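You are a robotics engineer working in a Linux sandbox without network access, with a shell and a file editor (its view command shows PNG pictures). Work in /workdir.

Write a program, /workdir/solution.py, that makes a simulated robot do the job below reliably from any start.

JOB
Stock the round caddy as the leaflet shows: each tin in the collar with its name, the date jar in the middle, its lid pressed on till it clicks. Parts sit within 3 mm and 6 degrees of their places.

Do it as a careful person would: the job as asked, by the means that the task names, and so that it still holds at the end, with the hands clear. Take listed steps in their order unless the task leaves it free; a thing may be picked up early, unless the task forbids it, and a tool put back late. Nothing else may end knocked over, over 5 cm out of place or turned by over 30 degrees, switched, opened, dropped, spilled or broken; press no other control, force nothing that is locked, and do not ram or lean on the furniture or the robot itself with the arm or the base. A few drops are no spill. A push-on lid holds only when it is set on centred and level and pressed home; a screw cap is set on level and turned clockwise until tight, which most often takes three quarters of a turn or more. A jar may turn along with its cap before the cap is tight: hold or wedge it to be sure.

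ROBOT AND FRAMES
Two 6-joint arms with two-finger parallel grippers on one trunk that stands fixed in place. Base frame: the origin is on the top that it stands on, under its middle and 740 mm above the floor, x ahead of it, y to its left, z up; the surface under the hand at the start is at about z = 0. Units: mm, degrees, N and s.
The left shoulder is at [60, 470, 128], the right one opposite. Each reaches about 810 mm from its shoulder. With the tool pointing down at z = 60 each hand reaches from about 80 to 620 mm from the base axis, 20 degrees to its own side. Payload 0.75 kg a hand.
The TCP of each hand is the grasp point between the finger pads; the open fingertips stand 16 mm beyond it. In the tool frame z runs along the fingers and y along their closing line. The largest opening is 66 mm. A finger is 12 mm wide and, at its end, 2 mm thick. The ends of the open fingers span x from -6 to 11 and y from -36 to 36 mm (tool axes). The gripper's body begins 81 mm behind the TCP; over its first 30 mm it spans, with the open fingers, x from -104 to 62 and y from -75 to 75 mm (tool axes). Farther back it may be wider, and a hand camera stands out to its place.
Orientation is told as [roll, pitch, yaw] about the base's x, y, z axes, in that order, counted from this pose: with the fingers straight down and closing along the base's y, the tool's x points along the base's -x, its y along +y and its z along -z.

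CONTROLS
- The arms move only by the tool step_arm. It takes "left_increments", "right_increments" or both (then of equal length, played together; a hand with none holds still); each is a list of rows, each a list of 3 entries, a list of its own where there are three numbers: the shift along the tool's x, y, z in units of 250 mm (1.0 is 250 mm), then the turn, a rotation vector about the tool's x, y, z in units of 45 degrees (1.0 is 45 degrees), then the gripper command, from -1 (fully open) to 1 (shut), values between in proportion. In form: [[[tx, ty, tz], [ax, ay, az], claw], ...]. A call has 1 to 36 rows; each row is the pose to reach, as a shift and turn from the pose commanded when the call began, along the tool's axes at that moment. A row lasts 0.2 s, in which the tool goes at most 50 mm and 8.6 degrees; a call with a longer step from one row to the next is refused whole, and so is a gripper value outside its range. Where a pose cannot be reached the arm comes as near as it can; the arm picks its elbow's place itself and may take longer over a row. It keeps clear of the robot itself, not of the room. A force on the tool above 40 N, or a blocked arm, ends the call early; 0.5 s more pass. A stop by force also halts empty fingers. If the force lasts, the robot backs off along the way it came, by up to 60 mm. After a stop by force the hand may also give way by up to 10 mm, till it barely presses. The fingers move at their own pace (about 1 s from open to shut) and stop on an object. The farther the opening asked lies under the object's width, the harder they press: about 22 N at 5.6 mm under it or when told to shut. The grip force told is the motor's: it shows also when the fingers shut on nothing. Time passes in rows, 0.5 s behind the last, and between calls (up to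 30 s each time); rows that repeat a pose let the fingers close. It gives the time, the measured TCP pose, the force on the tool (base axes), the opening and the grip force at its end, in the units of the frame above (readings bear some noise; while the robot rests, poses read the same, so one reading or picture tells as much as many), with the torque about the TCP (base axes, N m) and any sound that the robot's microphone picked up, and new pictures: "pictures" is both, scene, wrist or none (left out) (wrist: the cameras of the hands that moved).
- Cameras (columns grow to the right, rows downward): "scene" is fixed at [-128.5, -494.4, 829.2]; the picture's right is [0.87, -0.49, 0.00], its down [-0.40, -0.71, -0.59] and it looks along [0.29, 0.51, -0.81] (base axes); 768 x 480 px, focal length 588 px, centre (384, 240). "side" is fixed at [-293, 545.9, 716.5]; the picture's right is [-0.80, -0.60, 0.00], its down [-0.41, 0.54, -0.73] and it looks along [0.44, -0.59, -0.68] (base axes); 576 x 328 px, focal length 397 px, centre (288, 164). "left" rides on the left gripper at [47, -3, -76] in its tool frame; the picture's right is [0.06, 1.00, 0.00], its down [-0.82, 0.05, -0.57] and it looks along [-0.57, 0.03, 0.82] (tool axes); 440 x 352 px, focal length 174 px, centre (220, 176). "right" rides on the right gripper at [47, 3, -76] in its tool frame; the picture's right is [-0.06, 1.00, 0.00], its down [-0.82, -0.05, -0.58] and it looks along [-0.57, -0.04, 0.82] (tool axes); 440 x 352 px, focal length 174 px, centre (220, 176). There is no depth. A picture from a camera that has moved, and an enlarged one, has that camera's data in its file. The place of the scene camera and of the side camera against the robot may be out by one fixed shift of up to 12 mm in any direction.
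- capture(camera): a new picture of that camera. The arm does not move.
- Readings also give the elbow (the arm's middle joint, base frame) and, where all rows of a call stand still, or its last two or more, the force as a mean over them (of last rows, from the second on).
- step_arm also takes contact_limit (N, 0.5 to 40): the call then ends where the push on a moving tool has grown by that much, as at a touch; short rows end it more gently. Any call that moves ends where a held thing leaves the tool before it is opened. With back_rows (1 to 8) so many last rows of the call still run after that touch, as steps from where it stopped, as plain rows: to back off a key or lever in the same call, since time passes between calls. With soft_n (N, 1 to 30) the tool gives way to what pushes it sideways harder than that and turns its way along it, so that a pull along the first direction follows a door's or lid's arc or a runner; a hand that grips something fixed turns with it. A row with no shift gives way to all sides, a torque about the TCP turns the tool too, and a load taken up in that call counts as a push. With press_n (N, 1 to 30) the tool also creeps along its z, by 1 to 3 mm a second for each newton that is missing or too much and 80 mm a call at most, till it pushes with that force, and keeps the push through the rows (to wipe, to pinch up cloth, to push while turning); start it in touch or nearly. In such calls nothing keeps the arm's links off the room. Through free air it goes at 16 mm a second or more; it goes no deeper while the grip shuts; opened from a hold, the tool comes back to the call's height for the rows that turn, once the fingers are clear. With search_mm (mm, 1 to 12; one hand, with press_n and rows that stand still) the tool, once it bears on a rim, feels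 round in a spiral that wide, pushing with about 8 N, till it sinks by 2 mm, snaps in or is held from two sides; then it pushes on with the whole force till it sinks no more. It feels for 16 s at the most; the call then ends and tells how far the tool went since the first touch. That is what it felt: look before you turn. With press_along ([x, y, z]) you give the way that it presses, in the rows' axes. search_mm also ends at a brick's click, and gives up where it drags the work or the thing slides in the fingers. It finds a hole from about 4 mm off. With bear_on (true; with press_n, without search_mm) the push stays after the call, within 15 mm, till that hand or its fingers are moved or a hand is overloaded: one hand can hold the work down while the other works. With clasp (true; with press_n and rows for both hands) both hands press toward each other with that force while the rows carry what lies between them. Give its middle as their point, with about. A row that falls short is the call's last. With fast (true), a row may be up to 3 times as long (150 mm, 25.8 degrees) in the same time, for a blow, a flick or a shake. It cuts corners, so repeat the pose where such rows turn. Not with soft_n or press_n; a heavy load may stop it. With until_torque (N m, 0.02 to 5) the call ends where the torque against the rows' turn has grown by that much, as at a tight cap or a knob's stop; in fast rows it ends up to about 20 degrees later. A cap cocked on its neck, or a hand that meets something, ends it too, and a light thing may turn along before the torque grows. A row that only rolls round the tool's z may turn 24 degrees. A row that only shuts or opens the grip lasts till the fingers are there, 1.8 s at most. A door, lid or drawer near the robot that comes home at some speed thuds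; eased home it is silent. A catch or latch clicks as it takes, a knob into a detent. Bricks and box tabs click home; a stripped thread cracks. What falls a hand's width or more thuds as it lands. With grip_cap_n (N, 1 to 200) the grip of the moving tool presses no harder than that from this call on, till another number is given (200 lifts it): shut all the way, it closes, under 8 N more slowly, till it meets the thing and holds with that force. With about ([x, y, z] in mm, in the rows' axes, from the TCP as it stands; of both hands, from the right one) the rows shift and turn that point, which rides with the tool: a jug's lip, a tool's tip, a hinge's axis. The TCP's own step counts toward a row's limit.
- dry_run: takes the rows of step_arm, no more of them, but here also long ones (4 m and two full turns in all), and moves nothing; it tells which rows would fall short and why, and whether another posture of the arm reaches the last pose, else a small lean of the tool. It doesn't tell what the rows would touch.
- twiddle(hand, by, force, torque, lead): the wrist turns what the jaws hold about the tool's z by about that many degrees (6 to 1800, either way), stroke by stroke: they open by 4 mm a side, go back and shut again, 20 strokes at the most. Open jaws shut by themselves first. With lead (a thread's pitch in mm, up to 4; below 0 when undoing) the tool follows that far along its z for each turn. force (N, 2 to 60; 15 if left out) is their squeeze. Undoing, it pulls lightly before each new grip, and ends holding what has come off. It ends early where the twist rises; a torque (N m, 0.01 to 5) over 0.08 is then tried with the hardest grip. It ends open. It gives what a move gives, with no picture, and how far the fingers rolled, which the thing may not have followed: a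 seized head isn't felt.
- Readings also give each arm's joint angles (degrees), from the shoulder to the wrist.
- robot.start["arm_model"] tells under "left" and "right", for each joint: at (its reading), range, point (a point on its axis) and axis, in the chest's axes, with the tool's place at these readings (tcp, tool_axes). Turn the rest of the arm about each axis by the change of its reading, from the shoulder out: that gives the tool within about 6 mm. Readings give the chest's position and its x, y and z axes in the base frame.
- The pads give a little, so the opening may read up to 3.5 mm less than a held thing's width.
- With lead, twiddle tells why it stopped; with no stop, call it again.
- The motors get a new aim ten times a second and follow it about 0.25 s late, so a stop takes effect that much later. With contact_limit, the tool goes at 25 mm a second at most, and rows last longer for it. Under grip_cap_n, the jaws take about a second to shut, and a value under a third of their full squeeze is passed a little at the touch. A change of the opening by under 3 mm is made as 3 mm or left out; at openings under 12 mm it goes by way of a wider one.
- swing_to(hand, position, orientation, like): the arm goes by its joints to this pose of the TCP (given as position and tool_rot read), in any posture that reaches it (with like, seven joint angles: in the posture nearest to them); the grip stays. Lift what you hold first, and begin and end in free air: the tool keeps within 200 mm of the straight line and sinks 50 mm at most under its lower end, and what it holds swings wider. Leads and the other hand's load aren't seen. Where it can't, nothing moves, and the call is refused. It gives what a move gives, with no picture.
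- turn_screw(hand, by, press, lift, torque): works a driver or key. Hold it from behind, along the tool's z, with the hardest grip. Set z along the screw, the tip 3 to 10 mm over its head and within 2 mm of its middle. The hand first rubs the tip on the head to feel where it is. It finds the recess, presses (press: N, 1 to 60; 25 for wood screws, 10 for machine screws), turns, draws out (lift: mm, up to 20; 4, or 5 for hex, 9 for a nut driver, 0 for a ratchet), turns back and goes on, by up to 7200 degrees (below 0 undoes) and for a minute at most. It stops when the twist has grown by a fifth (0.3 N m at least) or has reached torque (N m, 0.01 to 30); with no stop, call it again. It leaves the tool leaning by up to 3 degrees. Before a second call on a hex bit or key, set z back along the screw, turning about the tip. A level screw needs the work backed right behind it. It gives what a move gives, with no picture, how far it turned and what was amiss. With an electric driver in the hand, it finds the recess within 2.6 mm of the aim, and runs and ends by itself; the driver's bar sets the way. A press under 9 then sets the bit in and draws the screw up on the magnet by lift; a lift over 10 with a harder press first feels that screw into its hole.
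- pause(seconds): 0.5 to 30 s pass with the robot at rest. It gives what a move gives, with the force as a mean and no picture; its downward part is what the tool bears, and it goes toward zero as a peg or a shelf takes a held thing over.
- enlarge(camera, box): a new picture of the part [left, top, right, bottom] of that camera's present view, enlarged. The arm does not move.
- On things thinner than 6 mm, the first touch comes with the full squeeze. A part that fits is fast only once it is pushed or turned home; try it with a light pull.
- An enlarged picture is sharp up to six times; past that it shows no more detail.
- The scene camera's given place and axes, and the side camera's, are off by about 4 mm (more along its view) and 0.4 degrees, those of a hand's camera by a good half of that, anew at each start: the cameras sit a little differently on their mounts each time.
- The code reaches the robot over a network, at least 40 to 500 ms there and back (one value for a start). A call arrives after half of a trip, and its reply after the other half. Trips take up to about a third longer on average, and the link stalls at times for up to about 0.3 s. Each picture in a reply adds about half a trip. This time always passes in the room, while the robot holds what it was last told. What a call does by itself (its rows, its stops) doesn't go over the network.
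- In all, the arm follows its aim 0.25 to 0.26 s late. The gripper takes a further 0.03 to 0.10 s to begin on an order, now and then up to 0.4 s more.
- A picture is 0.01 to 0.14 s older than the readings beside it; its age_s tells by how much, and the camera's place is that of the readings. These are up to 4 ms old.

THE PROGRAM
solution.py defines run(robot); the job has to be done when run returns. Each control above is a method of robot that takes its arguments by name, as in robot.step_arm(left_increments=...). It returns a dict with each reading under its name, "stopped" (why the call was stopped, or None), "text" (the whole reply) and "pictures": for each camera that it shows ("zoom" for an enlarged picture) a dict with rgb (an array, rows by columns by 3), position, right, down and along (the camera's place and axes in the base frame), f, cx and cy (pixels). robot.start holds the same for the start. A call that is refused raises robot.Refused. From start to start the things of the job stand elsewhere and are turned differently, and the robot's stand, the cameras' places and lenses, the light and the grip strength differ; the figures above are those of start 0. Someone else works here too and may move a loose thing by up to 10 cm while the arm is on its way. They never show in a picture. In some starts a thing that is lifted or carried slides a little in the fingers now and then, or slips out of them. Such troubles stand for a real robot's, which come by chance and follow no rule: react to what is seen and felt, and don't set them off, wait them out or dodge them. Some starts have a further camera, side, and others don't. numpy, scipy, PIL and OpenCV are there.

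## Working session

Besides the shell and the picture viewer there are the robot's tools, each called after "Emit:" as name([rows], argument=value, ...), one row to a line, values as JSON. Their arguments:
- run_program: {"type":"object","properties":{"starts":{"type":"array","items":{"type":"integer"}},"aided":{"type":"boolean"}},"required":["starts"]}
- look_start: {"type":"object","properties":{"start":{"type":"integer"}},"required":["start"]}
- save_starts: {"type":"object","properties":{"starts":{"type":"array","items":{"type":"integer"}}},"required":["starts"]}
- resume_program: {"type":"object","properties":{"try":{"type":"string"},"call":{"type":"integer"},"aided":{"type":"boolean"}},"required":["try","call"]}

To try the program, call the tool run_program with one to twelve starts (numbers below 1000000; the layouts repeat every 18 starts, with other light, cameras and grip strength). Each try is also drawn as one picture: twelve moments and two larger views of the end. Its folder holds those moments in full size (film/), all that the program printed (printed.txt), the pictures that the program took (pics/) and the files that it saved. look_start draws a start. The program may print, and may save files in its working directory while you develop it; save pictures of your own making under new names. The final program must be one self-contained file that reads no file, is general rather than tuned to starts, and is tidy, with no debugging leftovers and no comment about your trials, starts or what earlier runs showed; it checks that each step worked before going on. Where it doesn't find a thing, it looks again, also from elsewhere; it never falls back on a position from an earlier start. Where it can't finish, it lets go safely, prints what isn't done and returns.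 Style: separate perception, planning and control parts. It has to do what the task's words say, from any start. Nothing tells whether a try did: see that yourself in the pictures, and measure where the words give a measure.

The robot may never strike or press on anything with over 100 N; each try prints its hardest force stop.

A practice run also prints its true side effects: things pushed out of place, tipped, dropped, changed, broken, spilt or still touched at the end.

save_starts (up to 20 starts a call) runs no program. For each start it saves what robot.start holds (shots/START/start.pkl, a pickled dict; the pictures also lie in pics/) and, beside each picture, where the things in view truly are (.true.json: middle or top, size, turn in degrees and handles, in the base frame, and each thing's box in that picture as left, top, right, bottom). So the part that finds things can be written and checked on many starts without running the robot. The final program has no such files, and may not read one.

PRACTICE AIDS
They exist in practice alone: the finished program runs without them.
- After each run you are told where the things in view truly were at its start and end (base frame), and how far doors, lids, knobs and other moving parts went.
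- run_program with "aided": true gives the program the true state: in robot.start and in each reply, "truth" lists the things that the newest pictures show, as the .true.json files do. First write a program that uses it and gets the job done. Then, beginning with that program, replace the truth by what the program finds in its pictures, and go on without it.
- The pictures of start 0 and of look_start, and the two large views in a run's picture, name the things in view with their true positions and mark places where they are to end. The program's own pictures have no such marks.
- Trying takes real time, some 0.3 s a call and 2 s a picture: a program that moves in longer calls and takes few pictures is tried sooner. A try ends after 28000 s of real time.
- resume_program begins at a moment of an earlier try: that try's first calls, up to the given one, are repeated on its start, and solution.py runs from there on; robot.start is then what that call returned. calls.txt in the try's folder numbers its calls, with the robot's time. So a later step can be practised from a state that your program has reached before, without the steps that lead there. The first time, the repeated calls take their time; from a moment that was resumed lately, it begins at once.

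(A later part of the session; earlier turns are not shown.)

```bash
cd /workdir; cat src/00_head.py src/10_things.py
```

```text
"""Stock the round caddy in the leaflet's order: date jar, its lid, then the eight tins.

Perception fits edge models of the caddy and the parts to the pictures, planning picks
arm, grasp and route against a clearance model, and control drives the soft joints with
their friction made up for. Lengths are in mm, angles in radians unless a name says deg.
"""
import itertools
from collections import Counter
from dataclasses import dataclass, replace
from functools import lru_cache

import cv2
import numpy as np
from scipy import ndimage, sparse
from scipy.optimize import linear_sum_assignment
from scipy.sparse.csgraph import dijkstra
from scipy.spatial.transform import Rotation

# ======================================================================================
# Geometry
# ======================================================================================

DEG = np.pi / 180
UP = np.array([0.0, 0.0, 1.0])
TOOL_DOWN = np.diag([-1.0, 1.0, -1.0])


class Trouble(Exception):
    """A step did not work out; the caller may look again and retry."""


def unit(v):
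    v = np.asarray(v, float)
    return v / np.maximum(np.linalg.norm(v, axis=-1, keepdims=True), 1e-12)


def norm(v):
    return float(np.linalg.norm(v))


def wrap(angle):
    return (angle + np.pi) % (2 * np.pi) - np.pi


def angle_between(a, b):
    return float(np.arccos(np.clip(unit(a) @ unit(b), -1, 1)))


def rot_z(a):
    c, s = np.cos(a), np.sin(a)
    return np.array([[c, -s, 0], [s, c, 0], [0, 0, 1.0]])


def rot_y(a):
    c, s = np.cos(a), np.sin(a)
    return np.array([[c, 0, s], [0, 1.0, 0], [-s, 0, c]])


def rot_vec(v):
    return cv2.Rodrigues(np.asarray(v, float))[0]


def vec_of(rotation):
    return Rotation.from_matrix(rotation).as_rotvec()


def swing(a, b):
    """The shortest rotation that takes direction a to direction b."""
    axis = np.cross(a, b)
    if norm(axis) < 1e-9:
        axis = np.cross(a, [1.0, 0.1, 0.0])
    return rot_vec(unit(axis) * angle_between(a, b))


def heading(a):
    """Level unit vectors at the angles a."""
    a = np.asarray(a, float)
    return np.stack([np.cos(a), np.sin(a), np.zeros_like(a)], -1)


def around(count, phase=0.0):
    return heading(phase + np.arange(count) * 2 * np.pi / count)


def level_grid(reach, step, heights=(0.0,)):
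    """Shifts on a level grid within a circle."""
    ticks = np.arange(-int(reach / step), int(reach / step) + 1) * step
    grid = np.array(list(itertools.product(ticks, ticks, heights)), float)
    return grid[np.hypot(grid[:, 0], grid[:, 1]) <= reach + 0.3 * step]


class Pose:
    """A rigid frame: its axes as the columns of R, its origin p."""

    def __init__(self, R=None, p=(0, 0, 0)):
        self.R = np.eye(3) if R is None else np.asarray(R, float)
        self.p = np.asarray(p, float)

    def __matmul__(self, other):
        return Pose(self.R @ other.R, self.R @ other.p + self.p)

    @property
    def axis(self):
        return self.R[:, 2]

    @property
    def lean(self):
        return angle_between(self.axis, UP)

    @property
    def yaw(self):
        return float(np.arctan2(self.R[1, 0], self.R[0, 0]))

    def inverse(self):
        return Pose(self.R.T, -self.R.T @ self.p)

    def to_world(self, points):
        return np.asarray(points, float) @ self.R.T + self.p

    def to_local(self, points):
        return (np.asarray(points, float) - self.p) @ self.R

    def shifted(self, shift):
        return Pose(self.R, self.p + shift)

    def turned(self, rotation, about=None):
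        about = self.p if about is None else about
        return Pose(rotation @ self.R, about + rotation @ (self.p - about))

    def minus(self, other):
        """Turn (as a rotation vector) and shift that take the other pose to this one."""
        return np.r_[vec_of(self.R @ other.R.T), self.p - other.p]


@dataclass
class Cylinder:
    """A solid cylinder along the z axis of its pose."""
    pose: Pose
    radius: float
    low: float
    high: float

    def distance(self, points):
        local = self.pose.to_local(points)
        out = np.hypot(local[..., 0], local[..., 1]) - self.radius
        over = np.maximum(self.low - local[..., 2], local[..., 2] - self.high)
        return np.hypot(np.maximum(out, 0), np.maximum(over, 0)) + np.minimum(np.maximum(out, over), 0)

    def hides(self, points, eye, grow=0.0):
        """Which of the points lie behind this cylinder as seen from the eye."""
        start = self.pose.to_local(points)
        ray = self.pose.to_local(eye) - start
        a = ray[:, 0] ** 2 + ray[:, 1] ** 2 + 1e-9
        b = start[:, 0] * ray[:, 0] + start[:, 1] * ray[:, 1]
        root = b * b - a * (start[:, 0] ** 2 + start[:, 1] ** 2 - (self.radius + grow) ** 2)
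        half = np.sqrt(np.maximum(root, 0))
        rise = np.where(np.abs(ray[:, 2]) < 1e-6, 1e-6, ray[:, 2])
        ends = (np.array([[self.low - grow], [self.high + grow]]) - start[:, 2]) / rise
        enter = np.maximum(np.maximum((-b - half) / a, ends.min(0)), 0)
        leave = np.minimum(np.minimum((-b + half) / a, ends.max(0)), 1)
        return (root > 0) & (enter < leave)


def hidden(cylinders, points, eye, grow=0.0):
    behind = np.zeros(len(points), bool)
    for cylinder in cylinders:
        behind |= cylinder.hides(points, eye, grow)
    return behind


def nearest(solids, points):
    """How far each point is from the nearest of the solids."""
    return np.min([solid.distance(points) for solid in solids], 0)


# ======================================================================================
# What the things and the hand look like
# ======================================================================================

PLATE_RADIUS, PLATE_TOP, COLLAR_TOP, COLLAR_RING = 138.0, 20.0, 32.0, 82.0
RED_DOT = np.array([-125.0, 0.0, PLATE_TOP])
BOARD_TOP = 10.0
LID_PLUG = 6.0
FALLEN = 40 * DEG  # a part that leans farther has fallen over
JAR, LID = "date jar", "date jar lid"
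# The collars' names anticlockwise from the red dot, as the leaflet shows them from above.
COLLAR_NAMES = ["sesame", "coconut", "cardamom", "ghee", "pumpkin seed", "cashew", "pistachio", "walnut"]
LEAFLET_ORDER = [JAR, LID, "pistachio", "cashew", "pumpkin seed", "ghee",
                 "cardamom", "coconut", "sesame", "walnut"]
COLLARS = {**dict(zip(COLLAR_NAMES, COLLAR_RING * around(8, 202.5 * DEG))), JAR: np.zeros(3)}


def circle_edges(centre, radius, outward, count):
    """Points of a level circle, with tangents that have the side 'outward' (+1, -1) on their right."""
    spokes = around(count, 0.5 * np.pi / count)
    return np.asarray(centre) + radius * spokes, outward * np.cross(UP, spokes)


class TurnedShape:
    """A solid of revolution over its frame's origin, made of drums (radius, low, high).

    Rings (radius, height) are the edges that show on its top, on its side and inside its mouth.
    Bands (radius, height, whether on its side) are where its colour shows.
    """
    signed = False

    def __init__(self, drums, top_rings, side_rings, inner_rings, bands, grip_height, most_tilt=np.pi):
        self.drums = [Cylinder(Pose(), *drum) for drum in drums]
        self.grip_height, self.grip_width = grip_height, 2 * self.drums[-1].radius
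        self.skin = np.vstack([d.radius * around(16) + z * UP for d in self.drums for z in (d.low, d.high)])
        self.radius, self.height = max(d.radius for d in self.drums), self.drums[-1].high
        self.top_rings, self.most_tilt = top_rings, most_tilt
        rings = [(circle_edges(z * UP, r, 1, int(1.5 * r)), wall)
                 for wall, group in ((0, top_rings), (1, side_rings), (-1, inner_rings)) for r, z in group]
        self.points, self.tangents = (np.vstack([ring[k] for ring, _ in rings]) for k in (0, 1))
        self.walls = np.concatenate([np.full(len(ring[0]), wall) for ring, wall in rings])
        self.band_points = np.vstack([radius * around(24) + height * UP for radius, height, _ in bands])
        self.band_normals = np.vstack([around(24) if side else np.tile(UP, (24, 1)) for _, _, side in bands])

    def solids(self, pose):
        return [Cylinder(pose, d.radius, d.low, d.high) for d in self.drums]

    def edges(self, eye):
        """The rings' points and the drums' outlines, except where they are hidden or run together."""
        sight = unit(eye - self.points)
        facing = self.walls * (sight * unit(self.points * [1, 1, 0])).sum(1)
        apart = (self.walls == 0) | (facing * np.minimum(self.height - self.points[:, 2], 15) > 0.9) | (sight[:, 2] < 0)
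        points, tangents, inner = [self.points[apart]], [self.tangents[apart]], self.walls[apart] < 0
        bearing, away = np.arctan2(eye[1], eye[0]), np.hypot(eye[0], eye[1])
        for drum in self.drums:
            if away > 1.3 * drum.radius:
                heights = np.arange(drum.low + 2, drum.high - 1, 4.5)
                for side in (-1, 1):
                    rim = drum.radius * heading(bearing + side * np.arccos(drum.radius / away))
                    points.append(rim + np.outer(heights, UP))
                    tangents.append(np.tile(UP, (len(heights), 1)))
        points, tangents = np.vstack(points), np.vstack(tangents)
        seen = ~hidden(self.drums, points, eye, -0.8)
        seen[np.nonzero(inner)[0]] = sight[apart][inner, 2] > 0.25
        return points[seen], tangents[seen]

    def resting(self, axis, place, floor):
        """Its pose with this axis, its middle over the place, and its lowest point on the floor."""
        across = np.hypot(axis[0], axis[1])
        lowest = min(z * axis[2] - d.radius * across for d in self.drums for z in (d.low, d.high))
        return Pose(swing(UP, axis), np.r_[(place - 0.5 * self.height * axis)[:2], floor - lowest])

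    def middle(self, pose):
        return pose.to_world(0.5 * self.height * UP)

    def top(self, pose):
        return pose.to_world(self.height * UP)


TIN_SHAPE = TurnedShape([(25, 0, 46)], [(24.9, 45.2), (20, 46)], [(24.9, 37.6), (25, 0.8)], [(20, 44.2)],
                        [(22.6, 46, False), (25, 42, True), (25, 11, True), (25, 6, True)], 36.0)
JAR_SHAPE = TurnedShape([(29, 0, 66)], [(29, 65.7), (26.3, 65.8)], [(28.9, 60.7), (28.8, 0.8)], [(26.3, 61)],
                        [(8, 30, False), (16, 30, False), (20, 15, True)], 56.0)
LID_SHAPE = TurnedShape([(25, 0, LID_PLUG), (29, LID_PLUG, 12.5), (8.2, 12.5, 23), (12.9, 23, 33)],
                        [(28.9, 12.1), (12.7, 32.8)], [(28.9, 6.7), (13, 23.6)], [],
                        [(24, 12.5, False), (17, 12.5, False), (7, 34, False)], 31.5, 50 * DEG)
SHAPES = {name: {JAR: JAR_SHAPE, LID: LID_SHAPE}.get(name, TIN_SHAPE) for name in LEAFLET_ORDER}
# Where each part belongs, in the caddy's frame.
SEATS = {name: Pose(p=centre + PLATE_TOP * UP) for name, centre in COLLARS.items()}
SEATS[LID] = SEATS[JAR].shifted((JAR_SHAPE.height - LID_PLUG) * UP)
# Each part's colour (logarithms of red to green, of green to blue and of its brightness), and its scatter.
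PAINTS = {JAR: ((0.32, 0.18, 3.55), (0.12, 0.13, 0.65)),
          LID: ((0.28, 0.35, 4.7), (0.035, 0.055, 0.26)),
          "pistachio": ((0.47, -0.48, 4.45), (0.09, 0.12, 0.4)),
          "cashew": ((-0.27, -0.41, 4.55), (0.11, 0.1, 0.4)),
          "pumpkin seed": ((-0.43, 0.47, 4.4), (0.12, 0.1, 0.4)),
          "ghee": ((0.22, 1.0, 4.65), (0.09, 0.18, 0.5)),
          "cardamom": ((0.06, 0.03, 4.0), (0.07, 0.09, 0.3)),
          "coconut": ((0.04, 0.04, 5.1), (0.06, 0.07, 0.28)),
          "sesame": ((0.93, 0.11, 4.28), (0.13, 0.1, 0.4)),
          "walnut": ((0.4, 0.34, 4.28), (0.08, 0.1, 0.3))}


class CaddyShape:
    """The caddy's edges between wood and not wood; the latter lies right of each tangent."""
    signed = True

    def __init__(self, seated=()):
        rims, labels = [], []
        for name, centre in COLLARS.items():
            bore = SHAPES[name].radius + 1
            rims.append(circle_edges(centre + COLLAR_TOP * UP, bore + 3, -1, 32))
            rims.append(circle_edges(centre + (COLLAR_TOP - 1.4) * UP, bore, 1, 32))
        for out in around(8, 22.5 * DEG):
            centre, side = 122.6 * out + (PLATE_TOP + 0.6) * UP, np.cross(UP, out)
            for sign in (-1, 1):
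                for across, along, count in ((8.6 * out, 25 * side, 9), (27.2 * side, 6 * out, 4)):
                    points = centre + sign * across + np.outer(np.linspace(-1, 1, count), along)
                    labels.append((points, np.tile(-sign * np.cross(UP, unit(across)), (count, 1))))
        self.rims, self.labels = ([np.vstack(part) for part in zip(*edges)] for edges in (rims, labels))
        self.plate = circle_edges((PLATE_TOP - 0.7) * UP, PLATE_RADIUS, 1, 96)
        self.collars = [Cylinder(SEATS[name], SHAPES[name].radius + 5, 0, COLLAR_TOP + 1 - PLATE_TOP) for name in COLLARS]
        self.contents = [solid for name in seated for solid in SHAPES[name].solids(SEATS[name])]

    def edges(self, eye):
        far = ((eye - self.plate[0])[:, :2] * self.plate[0][:, :2]).sum(1) < 0
        low = [np.vstack([a, b[far]]) for a, b in zip(self.labels, self.plate)]
        seen = ~hidden(self.collars, low[0], eye)
        points, tangents = (np.vstack([a, b[seen]]) for a, b in zip(self.rims, low))
        seen = ~hidden(self.contents, points, eye, 1.5)
        return points[seen], tangents[seen]


class Leaflet:
    """The leaning sheet on its stand; the origin is the middle of its lower edge."""
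    signed = False
    WIDTH, LENGTH, SLOPE = 420.0, 297.0, rot_y(28 * DEG)[:, 2]

    def __init__(self, pose=None):
        self.pose = pose

    def edges(self, eye):
        side = np.array([0.0, 1.0, 0.0])
        across = np.outer(np.linspace(-0.5, 0.5, 40), self.WIDTH * side)
        up = np.outer(np.linspace(0, 1, 30), self.LENGTH * self.SLOPE)
        points = np.vstack([across, across + up[-1], up + across[0], up + across[-1]]) + 2 * UP
        return points, np.vstack([np.tile(side, (80, 1)), np.tile(self.SLOPE, (60, 1))])

    def distance(self, points):
        x, y, z = np.moveaxis(self.pose.to_local(points), -1, 0)
        face = np.maximum(z * self.SLOPE[0] - x * self.SLOPE[2], z - self.LENGTH * self.SLOPE[2])
        return np.maximum(face, np.abs(y) - self.WIDTH / 2)


FULL_OPENING = 66.0
# Cross-sections of a finger: tool z, x from, x to, and y from, y to beyond half the opening.
FINGER_SECTIONS = np.array([[16, -4, 7, 0, 2], [8, -6, 9, 0.3, 5], [0, -8, 11, 0.5, 8], [-8, -11, 13, 0.8, 11],
                            [-16, -13, 15, 1, 13.5], [-26, -17, 18, 1.5, 17], [-36, -20, 21, 2, 20],
                            [-46, -24, 27, 2.2, 22], [-56, -27, 31, 2.5, 23], [-72, -22, 23, 2.5, 23]])


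def box_points(*sides):
    """A grid of points in a box; each side is given as (from, to, number of points)."""
    return np.array(list(itertools.product(*(np.linspace(*side) for side in sides))))


# The hand behind the fingers: its camera, the fingers' rail, the bracket opposite the camera, the wrist.
HAND_BODY = np.vstack([box_points((33, 62, 3), (-17, 17, 3), (-92, -63, 2)),
                       box_points((-35, 30, 4), (-75, 75, 9), (-70, -70, 1)),
                       box_points((-110, -50, 4), (-28, 28, 4), (-140, -88, 2)),
                       box_points((-45, 45, 2), (-45, 45, 2), (-200, -110, 3))])


def finger_points(side, opening):
    """Points on one finger's outline in the tool frame."""
    return np.array([[x, side * (opening / 2 + y), z] for z, x0, x1, y0, y1 in FINGER_SECTIONS
                     for x in (x0, (x0 + x1) / 2, x1) for y in (y0, y1)])


def hand_points(opening):
    return np.vstack([finger_points(-1, opening), finger_points(1, opening), HAND_BODY])


class FingerGap:
    """The two fingers' inner edges as the hand's camera sees them, in the tool frame."""
    signed = False

    def __init__(self, opening):
        edge = np.linspace([-3.8, opening / 2, 10.0], [-11.0, opening / 2, -40.0], 30)
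        self.points = np.vstack([edge, edge * [1, -1, 1]])
        self.tangents = np.tile(unit(edge[-1] - edge[0]), (60, 1))

    def edges(self, eye):
        return self.points, self.tangents
```

```bash
cd /workdir; cat src/40_arm.py src/50_rig.py
```

```text
# ======================================================================================
# Control: moving a soft arm
# ======================================================================================

class Lag:
    """Learns by how much each joint stays off its command: a sag, and friction against its motion."""
    SCATTER = np.array([0.05, 0.12, 0.15, 0.12, 0.1, 0.12]) * DEG

    def __init__(self):
        # For each joint: sag, sag per gravity lever, friction, friction per gravity lever.
        self.terms = np.array([[0, 0, 0.16, 0], [0, 1.2, 0.5, 0.8], [0, 0, 0.4, 0],
                               [0, 0, 0.08, 0], [0, 0, 0.2, 0], [0, 0, 0.14, 0]]) * DEG
        doubt = np.array([[0.1, 0, 0.04, 0], [0.5, 0.6, 0.3, 0.3], [0.3, 0.3, 0.12, 0.05],
                          [0.15, 0, 0.05, 0], [0.2, 0.2, 0.06, 0.03], [0.15, 0, 0.05, 0]]) * DEG
        self.covariance = np.array([np.diag(row ** 2) for row in doubt])

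    @staticmethod
    def factors(levers, ways):
        return np.stack([np.ones(6), levers, -ways, -ways * np.abs(levers)], 1)

    def expected(self, levers, ways):
        return (self.terms * self.factors(levers, ways)).sum(1)

    def learn(self, levers, ways, lag, joints, travel):
        drift = 0.3 + 1.0 * min(travel, 1.0)
        for j in np.nonzero(joints)[0]:
            row, covariance = self.factors(levers, ways)[j], self.covariance[j]
            covariance += np.diag([1, 0, 0.1, 0]) ** 2 * (drift * self.SCATTER[j]) ** 2
            gain = covariance @ row / (row @ covariance @ row + self.SCATTER[j] ** 2)
            self.terms[j] += gain * np.clip(lag[j] - row @ self.terms[j], -1.2 * DEG, 1.2 * DEG)
            covariance -= np.outer(gain, row @ covariance)


class Arm:
    """Drives one arm to true poses: joint offsets, sag and friction are made up for in the commands."""
    ROW_MM, ROW_TURN, MAX_ROWS = 46.0, 8.0 * DEG, 36
    HELD_UP_MM = 16.0

    def __init__(self, robot, side, chain, calibration):
        self.robot, self.side, self.chain, self.calibration = robot, side, chain, calibration
        self.lag = Lag()
        self.claw = -1.0
        self.sounds = []
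        self.take_in(robot.start)
        self.command = told_pose(robot.start, side)

    def take_in(self, reply):
        self.reply = reply
        self.q = self.chain.inverse(told_pose(reply, self.side))
        self.opening = float(reply[self.side + "_gripper_width"])
        if reply.get("heard"):
            self.sounds.append(str(reply["heard"]))

    @property
    def pose(self):
        return self.chain.forward(self.q + self.calibration.offsets(self.side))

    def joints_for(self, pose):
        return self.chain.inverse(pose) - self.calibration.offsets(self.side)

    def aim(self, q, ways):
        """The command under which the joints come to q when they move these ways (0: at rest)."""
        return q - self.lag.expected(self.chain.levers(q), ways)

    def swing_to(self, pose):
        """Goes to a pose by the robot's own absolute move, which also makes the command known again."""
        command = self.chain.forward(self.aim(self.joints_for(pose), np.zeros(6)))
        angles = Rotation.from_matrix(command.R @ TOOL_DOWN).as_euler("xyz", degrees=True)
        self.command = command
        self.call(self.robot.swing_to, hand=self.side, position=command.p.tolist(), orientation=angles.tolist())

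    def play(self, commands, **options):
        """Plays commanded poses, one row each."""
        for first in range(0, len(commands), self.MAX_ROWS):
            batch = commands[first:first + self.MAX_ROWS]
            steps = [self.command.inverse() @ pose for pose in batch]
            rows = [[(s.p / 250).tolist(), (vec_of(s.R) / (45 * DEG)).tolist(), self.claw] for s in steps]
            self.command = batch[-1]
            self.call(self.robot.step_arm, **{self.side + "_increments": rows}, **options)

    def call(self, control, **arguments):
        """Calls on the robot; a call that is refused, stopped or falls short is a trouble."""
        try:
            self.take_in(control(**arguments))
            fault = self.reply["stopped"] or "out of reach" * ("out of reach" in self.reply["text"])
        except self.robot.Refused as refusal:
            fault = f"refused: {refusal}"
        if fault:
            self.command = told_pose(self.reply, self.side)
            raise Trouble(f"the {self.side} arm did not finish its move ({fault})")

    def send(self, aims):
        """Plays joint commands, one row each unless they lie too far apart."""
        commands = [self.command]
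        for aim in aims:
            last = commands[-1]
            step = self.chain.forward(aim).minus(last)
            count = int(max(norm(step[:3]) / self.ROW_TURN, norm(step[3:]) / self.ROW_MM)) + 1
            commands += [last.turned(rot_vec(step[:3] * k / count)).shifted(step[3:] * k / count)
                         for k in range(1, count + 1)]
        self.play(commands[1:])

    def follow(self, path, free=True):
        """Moves through true poses, a row each, and comes to rest with no friction bearing on the joints."""
        joints = [self.q] + [self.joints_for(pose) for pose in path]
        moving = np.abs(np.array(joints) - self.q).max(0) > 0.03 * DEG
        ways, turned_at, aims = np.zeros(6), self.q.copy(), []
        for before, q in zip(joints, joints[1:]):
            ahead = moving * np.where(np.abs(q - before) > 1e-5, np.sign(q - before), ways)
            turned_at = np.where(ahead != ways, before, turned_at)
            ways = ahead
            if not aims:
                aims.append(self.aim(before, 0.9 * ways))
            aims.append(self.aim(q, ways))
        goal, driven = joints[-1], aims[-1]
        self.send(aims + [driven] * 3 + [self.aim(goal, 0 * ways)])
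        if free:
            if norm((path[-1].p - self.pose.p) * [1, 1, 0.6]) > self.HELD_UP_MM:
                raise Trouble(f"something holds the {self.side} arm up")
            moved = (ways != 0) & (ways * (self.q - turned_at) > 0.08 * DEG)
            self.lag.learn(self.chain.levers(self.q), ways, self.q - driven, moved, np.abs(goal - joints[0]).max())

    def move_straight(self, goal, step_mm=8.0, free=True):
        start = self.pose
        step = goal.minus(start)
        count = int(max(norm(step[3:]) / step_mm, norm(step[:3]) / (min(0.5 * step_mm, 6) * DEG))) + 1
        self.follow([start.turned(rot_vec(step[:3] * k / count)).shifted(step[3:] * k / count)
                     for k in range(1, count + 1)], free)

    def reach(self, goal, step_mm=8.0, within_mm=1.2):
        """Moves straight through free air, and again till the readings show the goal."""
        for _ in range(4):
            miss = goal.minus(self.pose)
            if norm(miss * [40, 40, 10, 1, 1, 0.5]) < within_mm:
                break
            self.move_straight(goal, step_mm)

    def jump_to(self, pose):
        """Goes to a near pose with no rows between, as the robot ends a call at any row close to its own body."""
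        self.send([self.aim(self.joints_for(pose), np.zeros(6))] * 3)

    def relax(self):
        """Takes off whatever push the hand exerts, and leaves it where it is."""
        self.send([self.aim(self.q, np.zeros(6))] * 2)

    def press(self, most_n=33.0, step_mm=3.0):
        """Pushes straight down, harder step by step, till something snaps home."""
        for _ in range(24):
            if self.heard_snap or norm(self.reply[self.side + "_force"]) > most_n:
                break
            self.play([self.command.shifted(-step_mm * UP)] * 2)

    @property
    def heard_snap(self):
        return any(word in sound for sound in self.sounds for word in ("snap", "click"))

    def set_opening(self, opening):
        claw = float(np.clip(1 - 2 * opening / FULL_OPENING, -1, 1))
        if claw != self.claw:
            self.claw = claw
            self.play([self.command] * 3)

    def shoot(self):
        """A picture from the hand's camera, with the readings that go with it."""
        self.play([self.command], pictures="wrist")
        return Shot(self.side, self.q, self.opening, self.reply["pictures"][self.side])

SIDES = {"left": -1, "right": 1}  # the way each arm's bearing counts toward the middle
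PARKED = (-15, 230, 215)
NEAREST_RADIUS = 175


@dataclass
class Load:
    """A part in the fingers."""
    name: str
    move: Move
    taken: Pose  # the part in the tool's frame, as it was taken
    hold: Pose   # and as it was last seen
    troubles: int = 0

    @property
    def shape(self):
        return SHAPES[self.name]


class Rig:
    """Both arms, of which one works at a time while the other one is parked."""

    def __init__(self, robot):
        self.robot, start = robot, robot.start
        self.chains = {side: Chain(start, side) for side in SIDES}
        mounts = {side: told_pose(start, side).inverse() @ camera_pose(start["pictures"][side]) for side in SIDES}
        self.calibration = Calibration(self.chains, mounts)
        self.arms = {side: Arm(robot, side, self.chains[side], self.calibration) for side in SIDES}
        self.room = Room(self.chains, self.calibration)
        self.arm = None
        self.load = None

    def station(self, bearing, radius, height, lean_x=0, lean_y=0, spin=0, extra_spin=0):
        """A pose for the working hand from its inward bearing, radius, height, lean and spin (degrees).

        It is drawn in toward the shoulder as far as it takes to be clear of things.
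        """
        chain, turns = self.arm.chain, np.array([lean_x, lean_y, spin + extra_spin]) * DEG
        poses = [within_reach(chain, from_arm_frame(chain, [SIDES[self.arm.side] * bearing * DEG, out, height, *turns]))
                 for out in np.linspace(radius, NEAREST_RADIUS, 16)]
        gaps = clearances(self.room.solids(), poses, hand_points(FULL_OPENING))
        return poses[(gaps >= min(20, gaps.max() - 3)).argmax()]

    def bearing_of(self, point):
        """Inward bearing (degrees) and radius of a point, from the working arm's shoulder."""
        bearing, radius = arm_frame(self.arm.chain, Pose(TOOL_DOWN, point))[:2]
        return SIDES[self.arm.side] * bearing / DEG, radius

    @property
    def body(self):
        """Points on the working hand and its load; empty fingertips get some more room."""
        hand, load = hand_points(self.arm.opening), self.load
        return np.vstack([hand, load.hold.to_world(load.shape.skin) if load else hand[hand[:, 2] > 0] + [0, 0, 9]])

    def travel(self, goal):
        self.arm.follow(plan_route(self.arm.chain, self.room.solids(), self.arm.pose, goal, self.body, bool(self.load)))

    def rise(self, height, step_mm=6.0, free=True):
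        self.arm.move_straight(within_reach(self.arm.chain, self.arm.pose.shifted(height * UP)), step_mm, free)

    def use(self, side):
        """Turns to the arm of this side, once the other one is out of its way."""
        if self.arm and self.arm.side != side:
            self.park()
        self.arm = self.arms[side]
        return self.arm

    def park(self):
        self.travel(self.station(*PARKED))

    def park_both(self):
        for self.arm in self.arms.values():
            self.arm.swing_to(self.arm.pose.shifted(10 * UP))
            self.park()

    def note_released(self, pose):
        self.room.parts[self.load.name], self.load = pose, None

    def get_clear(self):
        """Frees the hand from where a move has failed, and notes whether its load is gone."""
        arm = self.arm
        if self.load and abs(arm.opening + 1.5 - self.load.shape.grip_width) > 6:
            self.note_released(arm.pose @ self.load.hold)
        if self.load:
            self.load.troubles += 1
        elif arm.opening > 10:
            arm.set_opening(max(arm.opening + 6, FULL_OPENING * (1 - arm.claw) / 2))
        clear = arm.pose.shifted(20 * UP) if self.load else backed(arm.pose, 40)
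        try:
            arm.move_straight(within_reach(arm.chain, clear), free=False)
        except Trouble:
            arm.jump_to(roomiest_step(arm.chain, self.room.solids(), arm.pose, self.body))
        arm.swing_to(within_reach(arm.chain, arm.pose.shifted(8 * UP), 0.95))
        if not self.load:
            arm.set_opening(FULL_OPENING)
```

```bash
cd /workdir; cat src/34_plan.py; cat dev_log.py dev_a.py
```

```text
# ======================================================================================
# Planning: clearance, grasps and routes
# ======================================================================================

FARTHEST = 0.972  # of the straight arm; beyond it the joints' friction reads as a large force
LOOK_BACK, NEAR_BACK = 75.0, 34.0
IMPOSSIBLE = 1000.0


class Room:
    """What is known to stand where."""

    def __init__(self, chains, calibration):
        self.calibration = calibration
        self.bare_spots = np.zeros((0, 3))
        self.parts = {}      # name: pose
        self.seated = set()  # names of the parts that are in their places
        # The pole and the arms' feet, with the berth that the robot gives them; the leaflet joins them once found.
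        self.fixed = [Cylinder(Pose(), 55.0, 0, 115), Cylinder(Pose(p=(-25, 0, 0)), 55.0, 0, 400)]
        for chain in chains.values():
            foot = Pose(p=chain.shoulder * [1, 1, 0])
            self.fixed += [Cylinder(foot, radius, 0, high) for radius, high in ((114, 36), (104, 95), (95, 250))]

    @property
    def caddy(self):
        return self.calibration.caddy()

    def seat(self, name, caddy=None):
        """Where the part belongs."""
        return Pose(p=(caddy or self.caddy).to_world(SEATS[name].p))

    def mark_seated(self, name):
        self.seated.add(name)
        self.parts.pop(name, None)

    def other_parts(self, *but):
        """The solids of all parts but these."""
        return [solid for name in LEAFLET_ORDER if name not in but and (name in self.seated or name in self.parts)
                for solid in SHAPES[name].solids(self.seat(name) if name in self.seated else self.parts[name])]

    def solids(self, but=None):
        """All that stands in the way, except for one part."""
        caddy = [Cylinder(self.caddy, PLATE_RADIUS, 0, PLATE_TOP), Cylinder(self.caddy, COLLAR_RING + 29, 0, COLLAR_TOP)]
        return self.fixed + caddy + self.other_parts(but)


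def clearances(solids, poses, body, floor=0.0):
    """For each pose, how far the body's points stay from the solids and the floor."""
    points = np.array([pose.to_world(body) for pose in poses], np.float32)
    gaps = points[..., 2].min(1) - floor
    origins = np.array([pose.p for pose in poses])
    for solid in solids:
        near = solid.distance(origins) < 190
        if near.any():
            gaps[near] = np.minimum(gaps[near], solid.distance(points[near]).min(1))
    return gaps


def within_reach(chain, pose, farthest=FARTHEST):
    """The pose, leaned outward if the arm is too short or the wrist cannot bend enough."""
    across = unit(np.cross(pose.p - chain.shoulder, UP))
    for lean in range(61):
        leaned = pose.turned(rot_vec(across * lean * DEG))
        if chain.stretch(leaned) <= farthest and chain.inverse(leaned)[4] < chain.high[4] - 6 * DEG:
            break
    return leaned


def nearest_side(chains, point):
    return min(chains, key=lambda side: norm(chains[side].shoulder - point))


def posture_cost(chain, pose, beyond):
    """How awkward a pose is for an arm that also has to reach the pose beyond it."""
    q, spare = chain.inverse(pose), FARTHEST - max(chain.stretch(pose), chain.stretch(beyond))
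    if spare < 0 or q[4] < 22 * DEG or abs(q[3]) > 75 * DEG or min(*(q - chain.low), *(chain.high - q)) < 9 * DEG:
        return IMPOSSIBLE
    return 35 * max(chain.stretch(pose) - 0.91, 0) + 500 * max(0.008 - spare, 0) + 0.3 * q[5] ** 2 + 0.5 * q[3] ** 2


def gap_cost(gaps):
    return np.where(gaps > -1, np.maximum(9 - gaps, 0) ** 2 / 8, IMPOSSIBLE)


def grasp_on(shape, tilt, back):
    """The tool's pose in the part's frame, tilted about the fingers' closing line and drawn back."""
    height = shape.height / 2 + (shape.grip_height - shape.height / 2) * np.clip(1.6 * np.cos(tilt), -1, 1)
    return backed(Pose(rot_y(tilt) @ TOOL_DOWN, height * UP), back)


def grasps(shape, part, target):
    """The (cost, grasp) pairs under which the tool points downward at both poses, cheapest first."""
    leans = np.array([part.lean, target.lean]) / DEG
    most = round(shape.most_tilt / DEG)
    options = [(((abs(tilt) - leans[1]) / 16) ** 2 + (tilt > 0) + back / 3, grasp_on(shape, tilt * DEG, back))
               for tilt in range(-most, most + 1, 10) if np.abs(abs(tilt) - leans).max() <= 56
               for back in ((5, 12) if part.lean > FALLEN else (0,))]
    return sorted(options, key=lambda option: option[0])


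def rests(shape, spot):
    """Ways to leave a part on a spot: upright, or on its side."""
    return [Pose(p=spot)] + [shape.resting(axis, spot, 0) for axis in around(6)]


def backed(pose, distance):
    return pose.shifted(-distance * pose.axis)


def tool_for(tool, hold, target):
    """The tool's pose, turned as little as may be, that has the held part at the target."""
    part = tool @ hold
    return tool.turned(swing(part.axis, target.axis), about=part.p).shifted(target.p - part.p)


def squared(hold):
    """A part's pose in the tool's frame, once the pads have centred it and turned it parallel to them."""
    level = np.array([1.0, 0.0, 1.0])
    return Pose(swing(hold.axis, hold.axis * level) @ hold.R, hold.p * level)


def open_for(shape):
    return min(shape.grip_width + 20, FULL_OPENING)


def loosened(shape):
    return shape.grip_width + 6


@dataclass
class Move:
    """One arm takes a part to a target, which is its seat or a spot to leave it for another grasp."""
    cost: float
    side: str = ""
    tool: Pose = None  # at the grasp
    hold: Pose = None  # the part in the tool's frame
    target: Pose = None
    final: bool = False


class Planner:
    """Chooses the arm, the grasp and the hand's turn for a part."""
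    DETOUR = 5.0  # the cost of setting a part down and taking it anew

    def __init__(self, chains, room):
        self.chains, self.room = chains, room
        self.shunned = []  # tool poses that have not worked out

    def best_spin(self, chain, solids, part, grasp, opening, way_out):
        """The cheapest (cost, tool pose) of this grasp spun about the part, with the hand's way out."""
        poses = [Pose(part.R @ rot_z(spin * DEG), part.p) @ grasp for spin in np.arange(0, 360, 7.5)]
        costs = np.array([posture_cost(chain, pose, way_out(pose, 1)) for pose in poses])
        able = np.nonzero(costs < IMPOSSIBLE)[0]
        if len(able):
            path = [way_out(poses[k], share) for k in able for share in (0, 0.33, 0.67, 1)]
            costs[able] += gap_cost(clearances(solids, path, hand_points(opening)).reshape(-1, 4).min(1))
        for failed in self.shunned:
            if norm(failed.p - poses[0].p) < 25:
                costs[able] += [4.0 * (norm(poses[k].minus(failed)[:3]) < 18 * DEG) for k in able]
        return costs.min(), poses[costs.argmin()]

    def best_pick(self, chain, solids, shape, part, grasp):
        return self.best_spin(chain, solids, part, grasp, open_for(shape),
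                              lambda pose, share: backed(pose, 40 * share))

    def best_put(self, chain, solids, shape, target, grasp):
        return self.best_spin(chain, solids, target, grasp, loosened(shape),
                              lambda pose, share: pose.shifted(42 * share * UP))

    def best_move(self, solids, shape, part, target):
        best = Move(IMPOSSIBLE)
        for side, chain in self.chains.items():
            if max(norm((pose.p - chain.shoulder)[:2]) for pose in (part, target)) > 720:
                continue
            for cost, grasp in grasps(shape, part, target):
                if cost < best.cost:
                    pick_cost, tool = self.best_pick(chain, solids, shape, part, grasp)
                    if cost + pick_cost < best.cost:
                        cost += pick_cost + self.best_put(chain, solids, shape, target, grasp)[0]
                        best = min(best, Move(cost, side, tool, grasp.inverse(), target), key=lambda move: move.cost)
        return best

    def plan_move(self, name):
        """Straight to the seat if that goes well, else by way of a bare spot; a fallen part is stood up there."""
        shape, part, seat = SHAPES[name], self.room.parts[name], self.room.seat(name)
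        solids, fallen = self.room.solids(but=name), part.lean > FALLEN
        best = self.best_move(solids, shape, part, seat)
        best.cost, best.final = best.cost + 30 * fallen, True
        ends = [(self.chains[nearest_side(self.chains, end.p)], end.p) for end in (part, seat)]
        for spot in self.bare_spots(solids, ends) if best.cost > self.DETOUR + 1 else ():
            for rest in rests(shape, spot)[:None if fallen else 1]:
                move = self.best_move(solids, shape, part, rest)
                if move.cost + self.DETOUR < best.cost:
                    onward = self.best_move(solids, shape, rest, Pose(p=spot) if rest.lean > FALLEN else seat).cost
                    move.cost += self.DETOUR + (self.DETOUR + min(onward, 100) if rest.lean > FALLEN else onward)
                    best = min(best, move, key=lambda option: option.cost)
        if best.cost >= IMPOSSIBLE:
            raise Trouble(f"there is no way to take the {name}")
        return best

    def plan_rest(self, chain, tool, shape, hold):
        """Where and how to leave a held part that cannot go to its seat as it is held."""
        solids = self.room.solids()
        options = [(self.best_put(chain, solids, shape, rest, hold.inverse())[0] + 50 * (rest.lean > FALLEN), rest)
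                   for spot in self.bare_spots(solids, [(chain, tool.p)]) for rest in rests(shape, spot)]
        cost, rest = min(options, key=lambda option: option[0], default=(IMPOSSIBLE, None))
        if cost >= IMPOSSIBLE:
            raise Trouble("there is no bare spot within reach")
        return rest

    def bare_spots(self, solids, ends):
        """Roomy spots that lie near each of these (arm, place) pairs."""
        spots = self.room.bare_spots
        room = nearest(solids, spots + 15 * UP)
        costs = 6 * np.maximum(85 - room, 0) + np.where(room < 42, np.inf, 0)
        for chain, place in ends:
            costs += 3 * np.maximum(np.linalg.norm((spots - chain.shoulder)[:, :2], axis=1) - 480, 0)
            costs += 0.3 * np.linalg.norm(spots - place, axis=1)
        chosen = []
        while len(chosen) < 3 and np.isfinite(costs).any():
            chosen.append(spots[costs.argmin()])
            costs[np.linalg.norm(spots - chosen[-1], axis=1) < 70] = np.inf
        return chosen


def low_course(chain, solids, start, goal, step=12.0):
    """Level points from start to goal that keep off the pole and go round high things rather than over them."""
    xs, ys = np.arange(0, 720, step), np.arange(-660, 660, step)
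    cells = np.stack([*np.meshgrid(xs, ys), np.zeros((len(ys), len(xs)))], -1)
    away = np.linalg.norm((cells - chain.shoulder)[..., :2], axis=2)
    costs = 1 + 0.05 * np.max([0 * away, away - 560, 190 - away, 170 - np.linalg.norm(cells, axis=2)], 0)
    for height in range(45, 200, 15):
        costs += 1.5 * (nearest(solids, cells + height * UP) < 52)
    index, costs = np.arange(costs.size).reshape(costs.shape), costs.ravel()
    inner = index[2:-2, 2:-2].ravel()
    links = [(np.hypot(dx, dy) * (costs[inner] + costs[inner + dy * len(xs) + dx]), inner, inner + dy * len(xs) + dx)
             for dx in range(-2, 3) for dy in range(-2, 3) if np.gcd(dx, dy) == 1]
    weights, tails, heads = map(np.concatenate, zip(*links))
    first, last = (np.linalg.norm((cells - end)[..., :2], axis=2).argmin() for end in (start, goal))
    before = dijkstra(sparse.csr_matrix((weights, (tails, heads)), (costs.size,) * 2), False, last, True)[1]
    track = [before[first]]
    while track[-1] >= 0 and track[-1] != last:
        track.append(before[track[-1]])
    points = np.vstack([start, cells.reshape(-1, 3)[track[:-1]], goal]) * [1, 1, 0]
    points[1:-1] = (points[:-2] + points[1:-1] + points[2:]) / 3
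    return points


def stepped(chain, start, goal, course, step_mm):
    """Values in the arm's frame from start to goal at even steps, along the level course if one is given."""
    ends = np.array([arm_frame(chain, start), arm_frame(chain, goal)])
    line = np.linspace(*ends, 2 if course is None else len(course))
    if course is not None:
        line[:, :2] = [arm_frame(chain, Pose(TOOL_DOWN, point))[:2] for point in course]
    change = np.abs(np.diff(line, axis=0))
    way = np.r_[0, np.cumsum(np.hypot(change[:, 0] * np.maximum(line[1:, 1], line[:-1, 1]), change[:, 1]) + 1e-6)]
    line[:, 2:] = ends[0, 2:] + np.outer(way / way[-1], ends[1, 2:] - ends[0, 2:])
    turn = np.abs(ends[1] - ends[0])
    count = int(max(way[-1] / step_mm, (norm(turn[3:5]) + change[:, 0].sum() + turn[5]) / (7 * DEG))) + 1
    return np.stack([np.interp(np.linspace(0, way[-1], count + 1), way, column) for column in line.T], 1)


def raised(chain, solids, line, body, margin):
    """The line at the heights that keep the body clear, without short dips; and how many steps are not clear."""
    rises, heights, faults = np.arange(0, 200, 6.0), [], 0
    for values in line:
        poses = [within_reach(chain, from_arm_frame(chain, values).shifted(rise * UP)) for rise in rises]
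        gaps = clearances(solids, poses, body, BOARD_TOP)
        heights.append(values[2] + rises[(gaps >= min(margin, gaps.max() - 3)).argmax()])
        faults += gaps.max() < margin
    heights = ndimage.grey_closing(ndimage.maximum_filter1d(heights, 3), 5, mode="nearest")
    return np.c_[line[:, :2], heights, line[:, 3:]], faults


def roomiest_step(chain, solids, pose, body, length=42.0):
    """The pose one step from this one, level or upward, that leaves the body the most room."""
    ways = np.vstack([around(12), unit(around(8) + UP), UP])
    poses = [within_reach(chain, pose.shifted(length * way)) for way in ways]
    return poses[clearances(solids, poses, body, -np.inf).argmax()]


def plan_route(chain, solids, start, goal, body, loaded, margin=15.0, step_mm=24.0):
    """Poses from start to goal: straight up, across no higher than need be, and straight down."""
    def line_along(course):
        return raised(chain, solids, stepped(chain, start, goal, course, step_mm), body, margin)

    lines = [line_along(None)]
    if loaded or lines[0][1]:
        lines.append(line_along(low_course(chain, solids, start.p, goal.p)))
    line = min(lines, key=lambda option: (option[1], ((option[0][:, 2] / 60) ** 4).sum()))[0]
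    stops = [arm_frame(chain, start), *line, arm_frame(chain, goal)]
    path = []
    for a, b in zip(stops, stops[1:]):
        path += list(np.linspace(a, b, int(abs(b[2] - a[2]) / (0.7 * step_mm)) + 2)[1:])
    path[-1:] = [path[-1] + share * (path[-2] - path[-1]) for share in (0.4, 0.12, 0)]
    return [within_reach(chain, from_arm_frame(chain, values)) for values in path]



# ---------------- dev only ----------------
import pickle,sys,time,traceback
np.set_printoptions(precision=1,suppress=True,linewidth=200)
SHOTS=[];EVENTS=[]
def tilt(p):return angle_between(p.axis,UP)/DEG
def _wrap(obj,name,after):
    f=getattr(obj,name) if not isinstance(obj,dict) else obj[name]
    def g(*a,**k):
        r=f(*a,**k);after(r,*a,**k);return r
    if isinstance(obj,dict):obj[name]=g
    else:setattr(obj,name,g)
def _shot(r,arm):
    SHOTS.append(dict(side=r.side,q=r.q,opening=r.opening,picture=r.picture,cal=arm.calibration.state.copy(),truth=arm.reply.get('truth'),clock=arm.reply['clock']))
    x=TRUE.get(str(HELD[0])+' tin') or TRUE.get(HELD[0])
    print('      shot',len(SHOTS)-1,arm.side,'t=%.0f'%arm.reply['clock'],arm.pose.p,'open %.1f'%arm.opening,'true',x and (x['centre'],x['yaw'],x['tilt']))
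_wrap(Arm,'shoot',_shot)
def _ev(kind,name,pose):EVENTS.append((kind,len(SHOTS)-1,name,pose.R,pose.p))
def _hand(r,view,shape,hold,down):
    print('        in hand %.2f'%r.agreement,r.pose.p,np.arcsin(r.pose.axis[:2])/DEG);_ev('hand',shape.height,r.pose)
_wrap(globals(),'find_in_hand',_hand)
def _plan(r,pl,name):
    room=pl.room
    if r:print('  plan',name,r.side,'%.1f'%r.cost,'tilt %.0f'%(np.arctan2(r.hold.inverse().axis[0],-r.hold.inverse().axis[2])/DEG),'final' if r.final else (r.target.p,r.target.axis),'from',room.parts[name].p,'%.0f'%tilt(room.parts[name]))
_wrap(Planner,'plan_move',_plan)
def _parts(r,*a):
    print('        parts',' '.join('%s %s %.0f (%.2f %.1f)'%(n,p.pose.p,tilt(p.pose),p.agreement,p.mismatch(n)) for n,p in r.items()))
    for n,p in r.items():_ev('part',SHAPES[n].height,p.pose)
_wrap(globals(),'name_parts',_parts)
def _learn(r,cal,shot,camera,fit):
    e=fit.pose.minus(cal.caddy());print('        caddy %.2f n=%d'%(fit.support,fit.count),e[3:],e[:3]/DEG,'at',cal.caddy().p[:2],'%.1f'%(cal.caddy().yaw/DEG));_ev('caddy',0,camera.inverse()@fit.pose)
_wrap(Calibration,'learn',_learn)
TRUE={};HELD=[None]
def _take(r,arm,reply):
    t=reply.get('truth');t=t['things'] if isinstance(t,dict) else t
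    for x in t or []:
        o=TRUE.get(x['name']);TRUE[x['name']]=x
        if o and x['name'].replace(' tin','')!=HELD[0] and (norm(np.subtract(o['centre'],x['centre']))>3.5 or abs(o['tilt']-x['tilt'])>4):print('      MOVED',x['name'],o['centre'],o['yaw'],o['tilt'],'->',x['centre'],x['yaw'],x['tilt'])
_wrap(Arm,'take_in',_take)
def _straight(r,arm,goal,step_mm=8,free=True):
    e=arm.pose.minus(goal);print('          straight',goal.p,'err',e[3:],e[:3]/DEG,'F',arm.reply[arm.side+'_force'])
_wrap(Arm,'move_straight',_straight)
def logged(main):
    def run(robot):
        out=sys.stdout;sys.stdout=open('log.txt','w',buffering=1);t0=time.process_time()
        robot=Counted(robot)
        try: main(robot)
        except Exception: traceback.print_exc(file=sys.stdout);print(traceback.format_exc()[-300:],file=out)
        print('cpu',time.process_time()-t0)
        pickle.dump(dict(start=robot.start,shots=SHOTS,events=EVENTS,trace=TRACE),open('shots.pkl','wb'))
    return run
class Counted:
    def __init__(s,robot,n=0):s.__dict__.update(_r=robot,n=n)
    def __getattr__(s,k):
        v=getattr(s._r,k)
        if not callable(v) or k=='Refused':return v
        def f(*a,**kw):
            s.n+=1;r=v(*a,**kw)
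            extra=[l for l in r.get('text','').split('\n') if l and not l.startswith(('left_','right_','chest','clock','truth','left joints','right joints'))]
            if extra and k!='dry_run':print('      TEXT',s.n,[e[:200] for e in extra])
            return r
        return f
def _plain(o):
    if isinstance(o,Pose):return ('Pose',o.R,o.p)
    if isinstance(o,dict):return {k:_plain(v) for k,v in o.items()}
    return o
def _rich(o):
    if isinstance(o,tuple) and len(o)==3 and isinstance(o[0],str):return Pose(o[1],o[2])
    if isinstance(o,dict):return {k:_rich(v) for k,v in o.items()}
    return o
def snapshot(job,tag):
    c=job.rig.calibration;r=job.room
    d=dict(start0=getattr(job,'start0',job.rig.robot.start),cal=(c.state,c.covariance,None),parts=r.parts,seated=r.seated,leaf=next((x.pose for x in r.fixed if isinstance(x,Leaflet)),None),casts=c.casts,spots=job.room.bare_spots,busy=job.rig.arm.side,load=job.rig.load and dict(name=job.rig.load.name,hold=job.rig.load.hold,move=dict(vars(job.rig.load.move))),
      arms={s:dict(terms=a.lag.terms,cov=a.lag.covariance,claw=a.claw,command=a.command,q=a.q,opening=a.opening) for s,a in job.rig.arms.items()})
    pickle.dump(_plain(d),open(f'snap{job.rig.robot.n}.pkl','wb'));print('== call',job.rig.robot.n,tag)
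def restore(robot,folder,n):
    d=_rich(pickle.load(open(f'/workdir/runs/{folder}/snap{n}.pkl','rb')));robot.n=n;now=robot.start
    robot.__dict__['start']=d['start0'];job=Job(robot);c=job.rig.calibration;r=job.room
    c.state,c.covariance=d['cal'][:2];r.parts=d['parts'];r.seated=d['seated'];r.fixed+=[Leaflet(d['leaf'])] if d['leaf'] else [];c.casts=d.get('casts',c.casts);job.room.bare_spots=d['spots'];job.rig.arm=job.rig.arms[d['busy']]
    if d.get('load') and 'tool' in d['load']['move']:job.rig.load=Load(d['load']['name'],Move(**d['load']['move']),d['load']['hold'],d['load']['hold'])
    job.lid_clicked=LID in r.seated
    for s,a in job.rig.arms.items():
        e=d['arms'][s];a.lag.terms=e['terms'];a.lag.covariance=e['cov'];a.claw=e['claw'];a.command=e['command'];a.q=e['q'];a.opening=e['opening']
    return job
_stock=Job.stock
def _stock2(job,name):HELD[0]=name;snapshot(job,name);return _stock(job,name)
Job.stock=_stock2
TRACE=[]
def _trace(r,arm,commands,**k):
    TRACE.append(dict(side=arm.side,cmd=arm.chain.inverse(arm.command),q=arm.q,F=np.array(arm.reply[arm.side+'_force']),T=np.array(arm.reply[arm.side+'_ft_torque']),n=len(commands)))
_wrap(Arm,'play',_trace)

_init=Job.__init__
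def _init2(job,robot):JOB[:]=[job];_init(job,robot)
Job.__init__=_init2;JOB=[]
_clear=Rig.get_clear
def _clear2(rig):snapshot(JOB[0],'recover');return _clear(rig)
Rig.get_clear=_clear2
def _lower(r,job,t):print('   lowered',(job.rig.arm.pose@job.rig.load.hold).p-t.p)
_wrap(Job,'lower_onto',_lower)
_press=Arm.press
def _press2(arm,*a):
    n=len(TRACE);_press(arm,*a);print('   PRESS',arm.sounds,[t['F'].round().tolist() for t in TRACE[n:]])
Arm.press=_press2

def _sees(f,sc,name,shots,seat,least=0):print('   SEAT',name,bool(f),f and ('%.2f %.1f %.1f'%(f.agreement,f.mismatch(name),tilt(f.pose)),f.shape.top(f.pose)-f.shape.top(seat)))
_wrap(Scout,'sight_seated',_sees);LAST=[None]
_wrap(globals(),'sight_again',lambda r,*a,**k:LAST.__setitem__(0,r))
def _conf(r,sc,name,doubt):
    p=sc.room.parts[name];print('        confirmed',name,p.p,'%.0f'%tilt(p),'%.2f %.1f'%(LAST[0].agreement,LAST[0].mismatch(name)));_ev('part',SHAPES[name].height,p)
_wrap(Scout,'confirm',_conf)
_follow=Arm.follow
def _follow2(arm,path,free=True):
    try:_follow(arm,path,free)
    finally:
        e=path[-1].p-arm.pose.p
        if free and norm(e*[1,1,.6])>5:print('      MISS',e)
Arm.follow=_follow2
def _route(r,chain,solids,start,goal,body,loaded):
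    if loaded:print('      route',len(r),' '.join('%d,%d,%d'%tuple(p.p) for p in r[::3]))
_wrap(globals(),'plan_route',_route)
_run=run
def main(robot):
    _run(robot);snapshot(JOB[0],'end')
run=logged(main)
```

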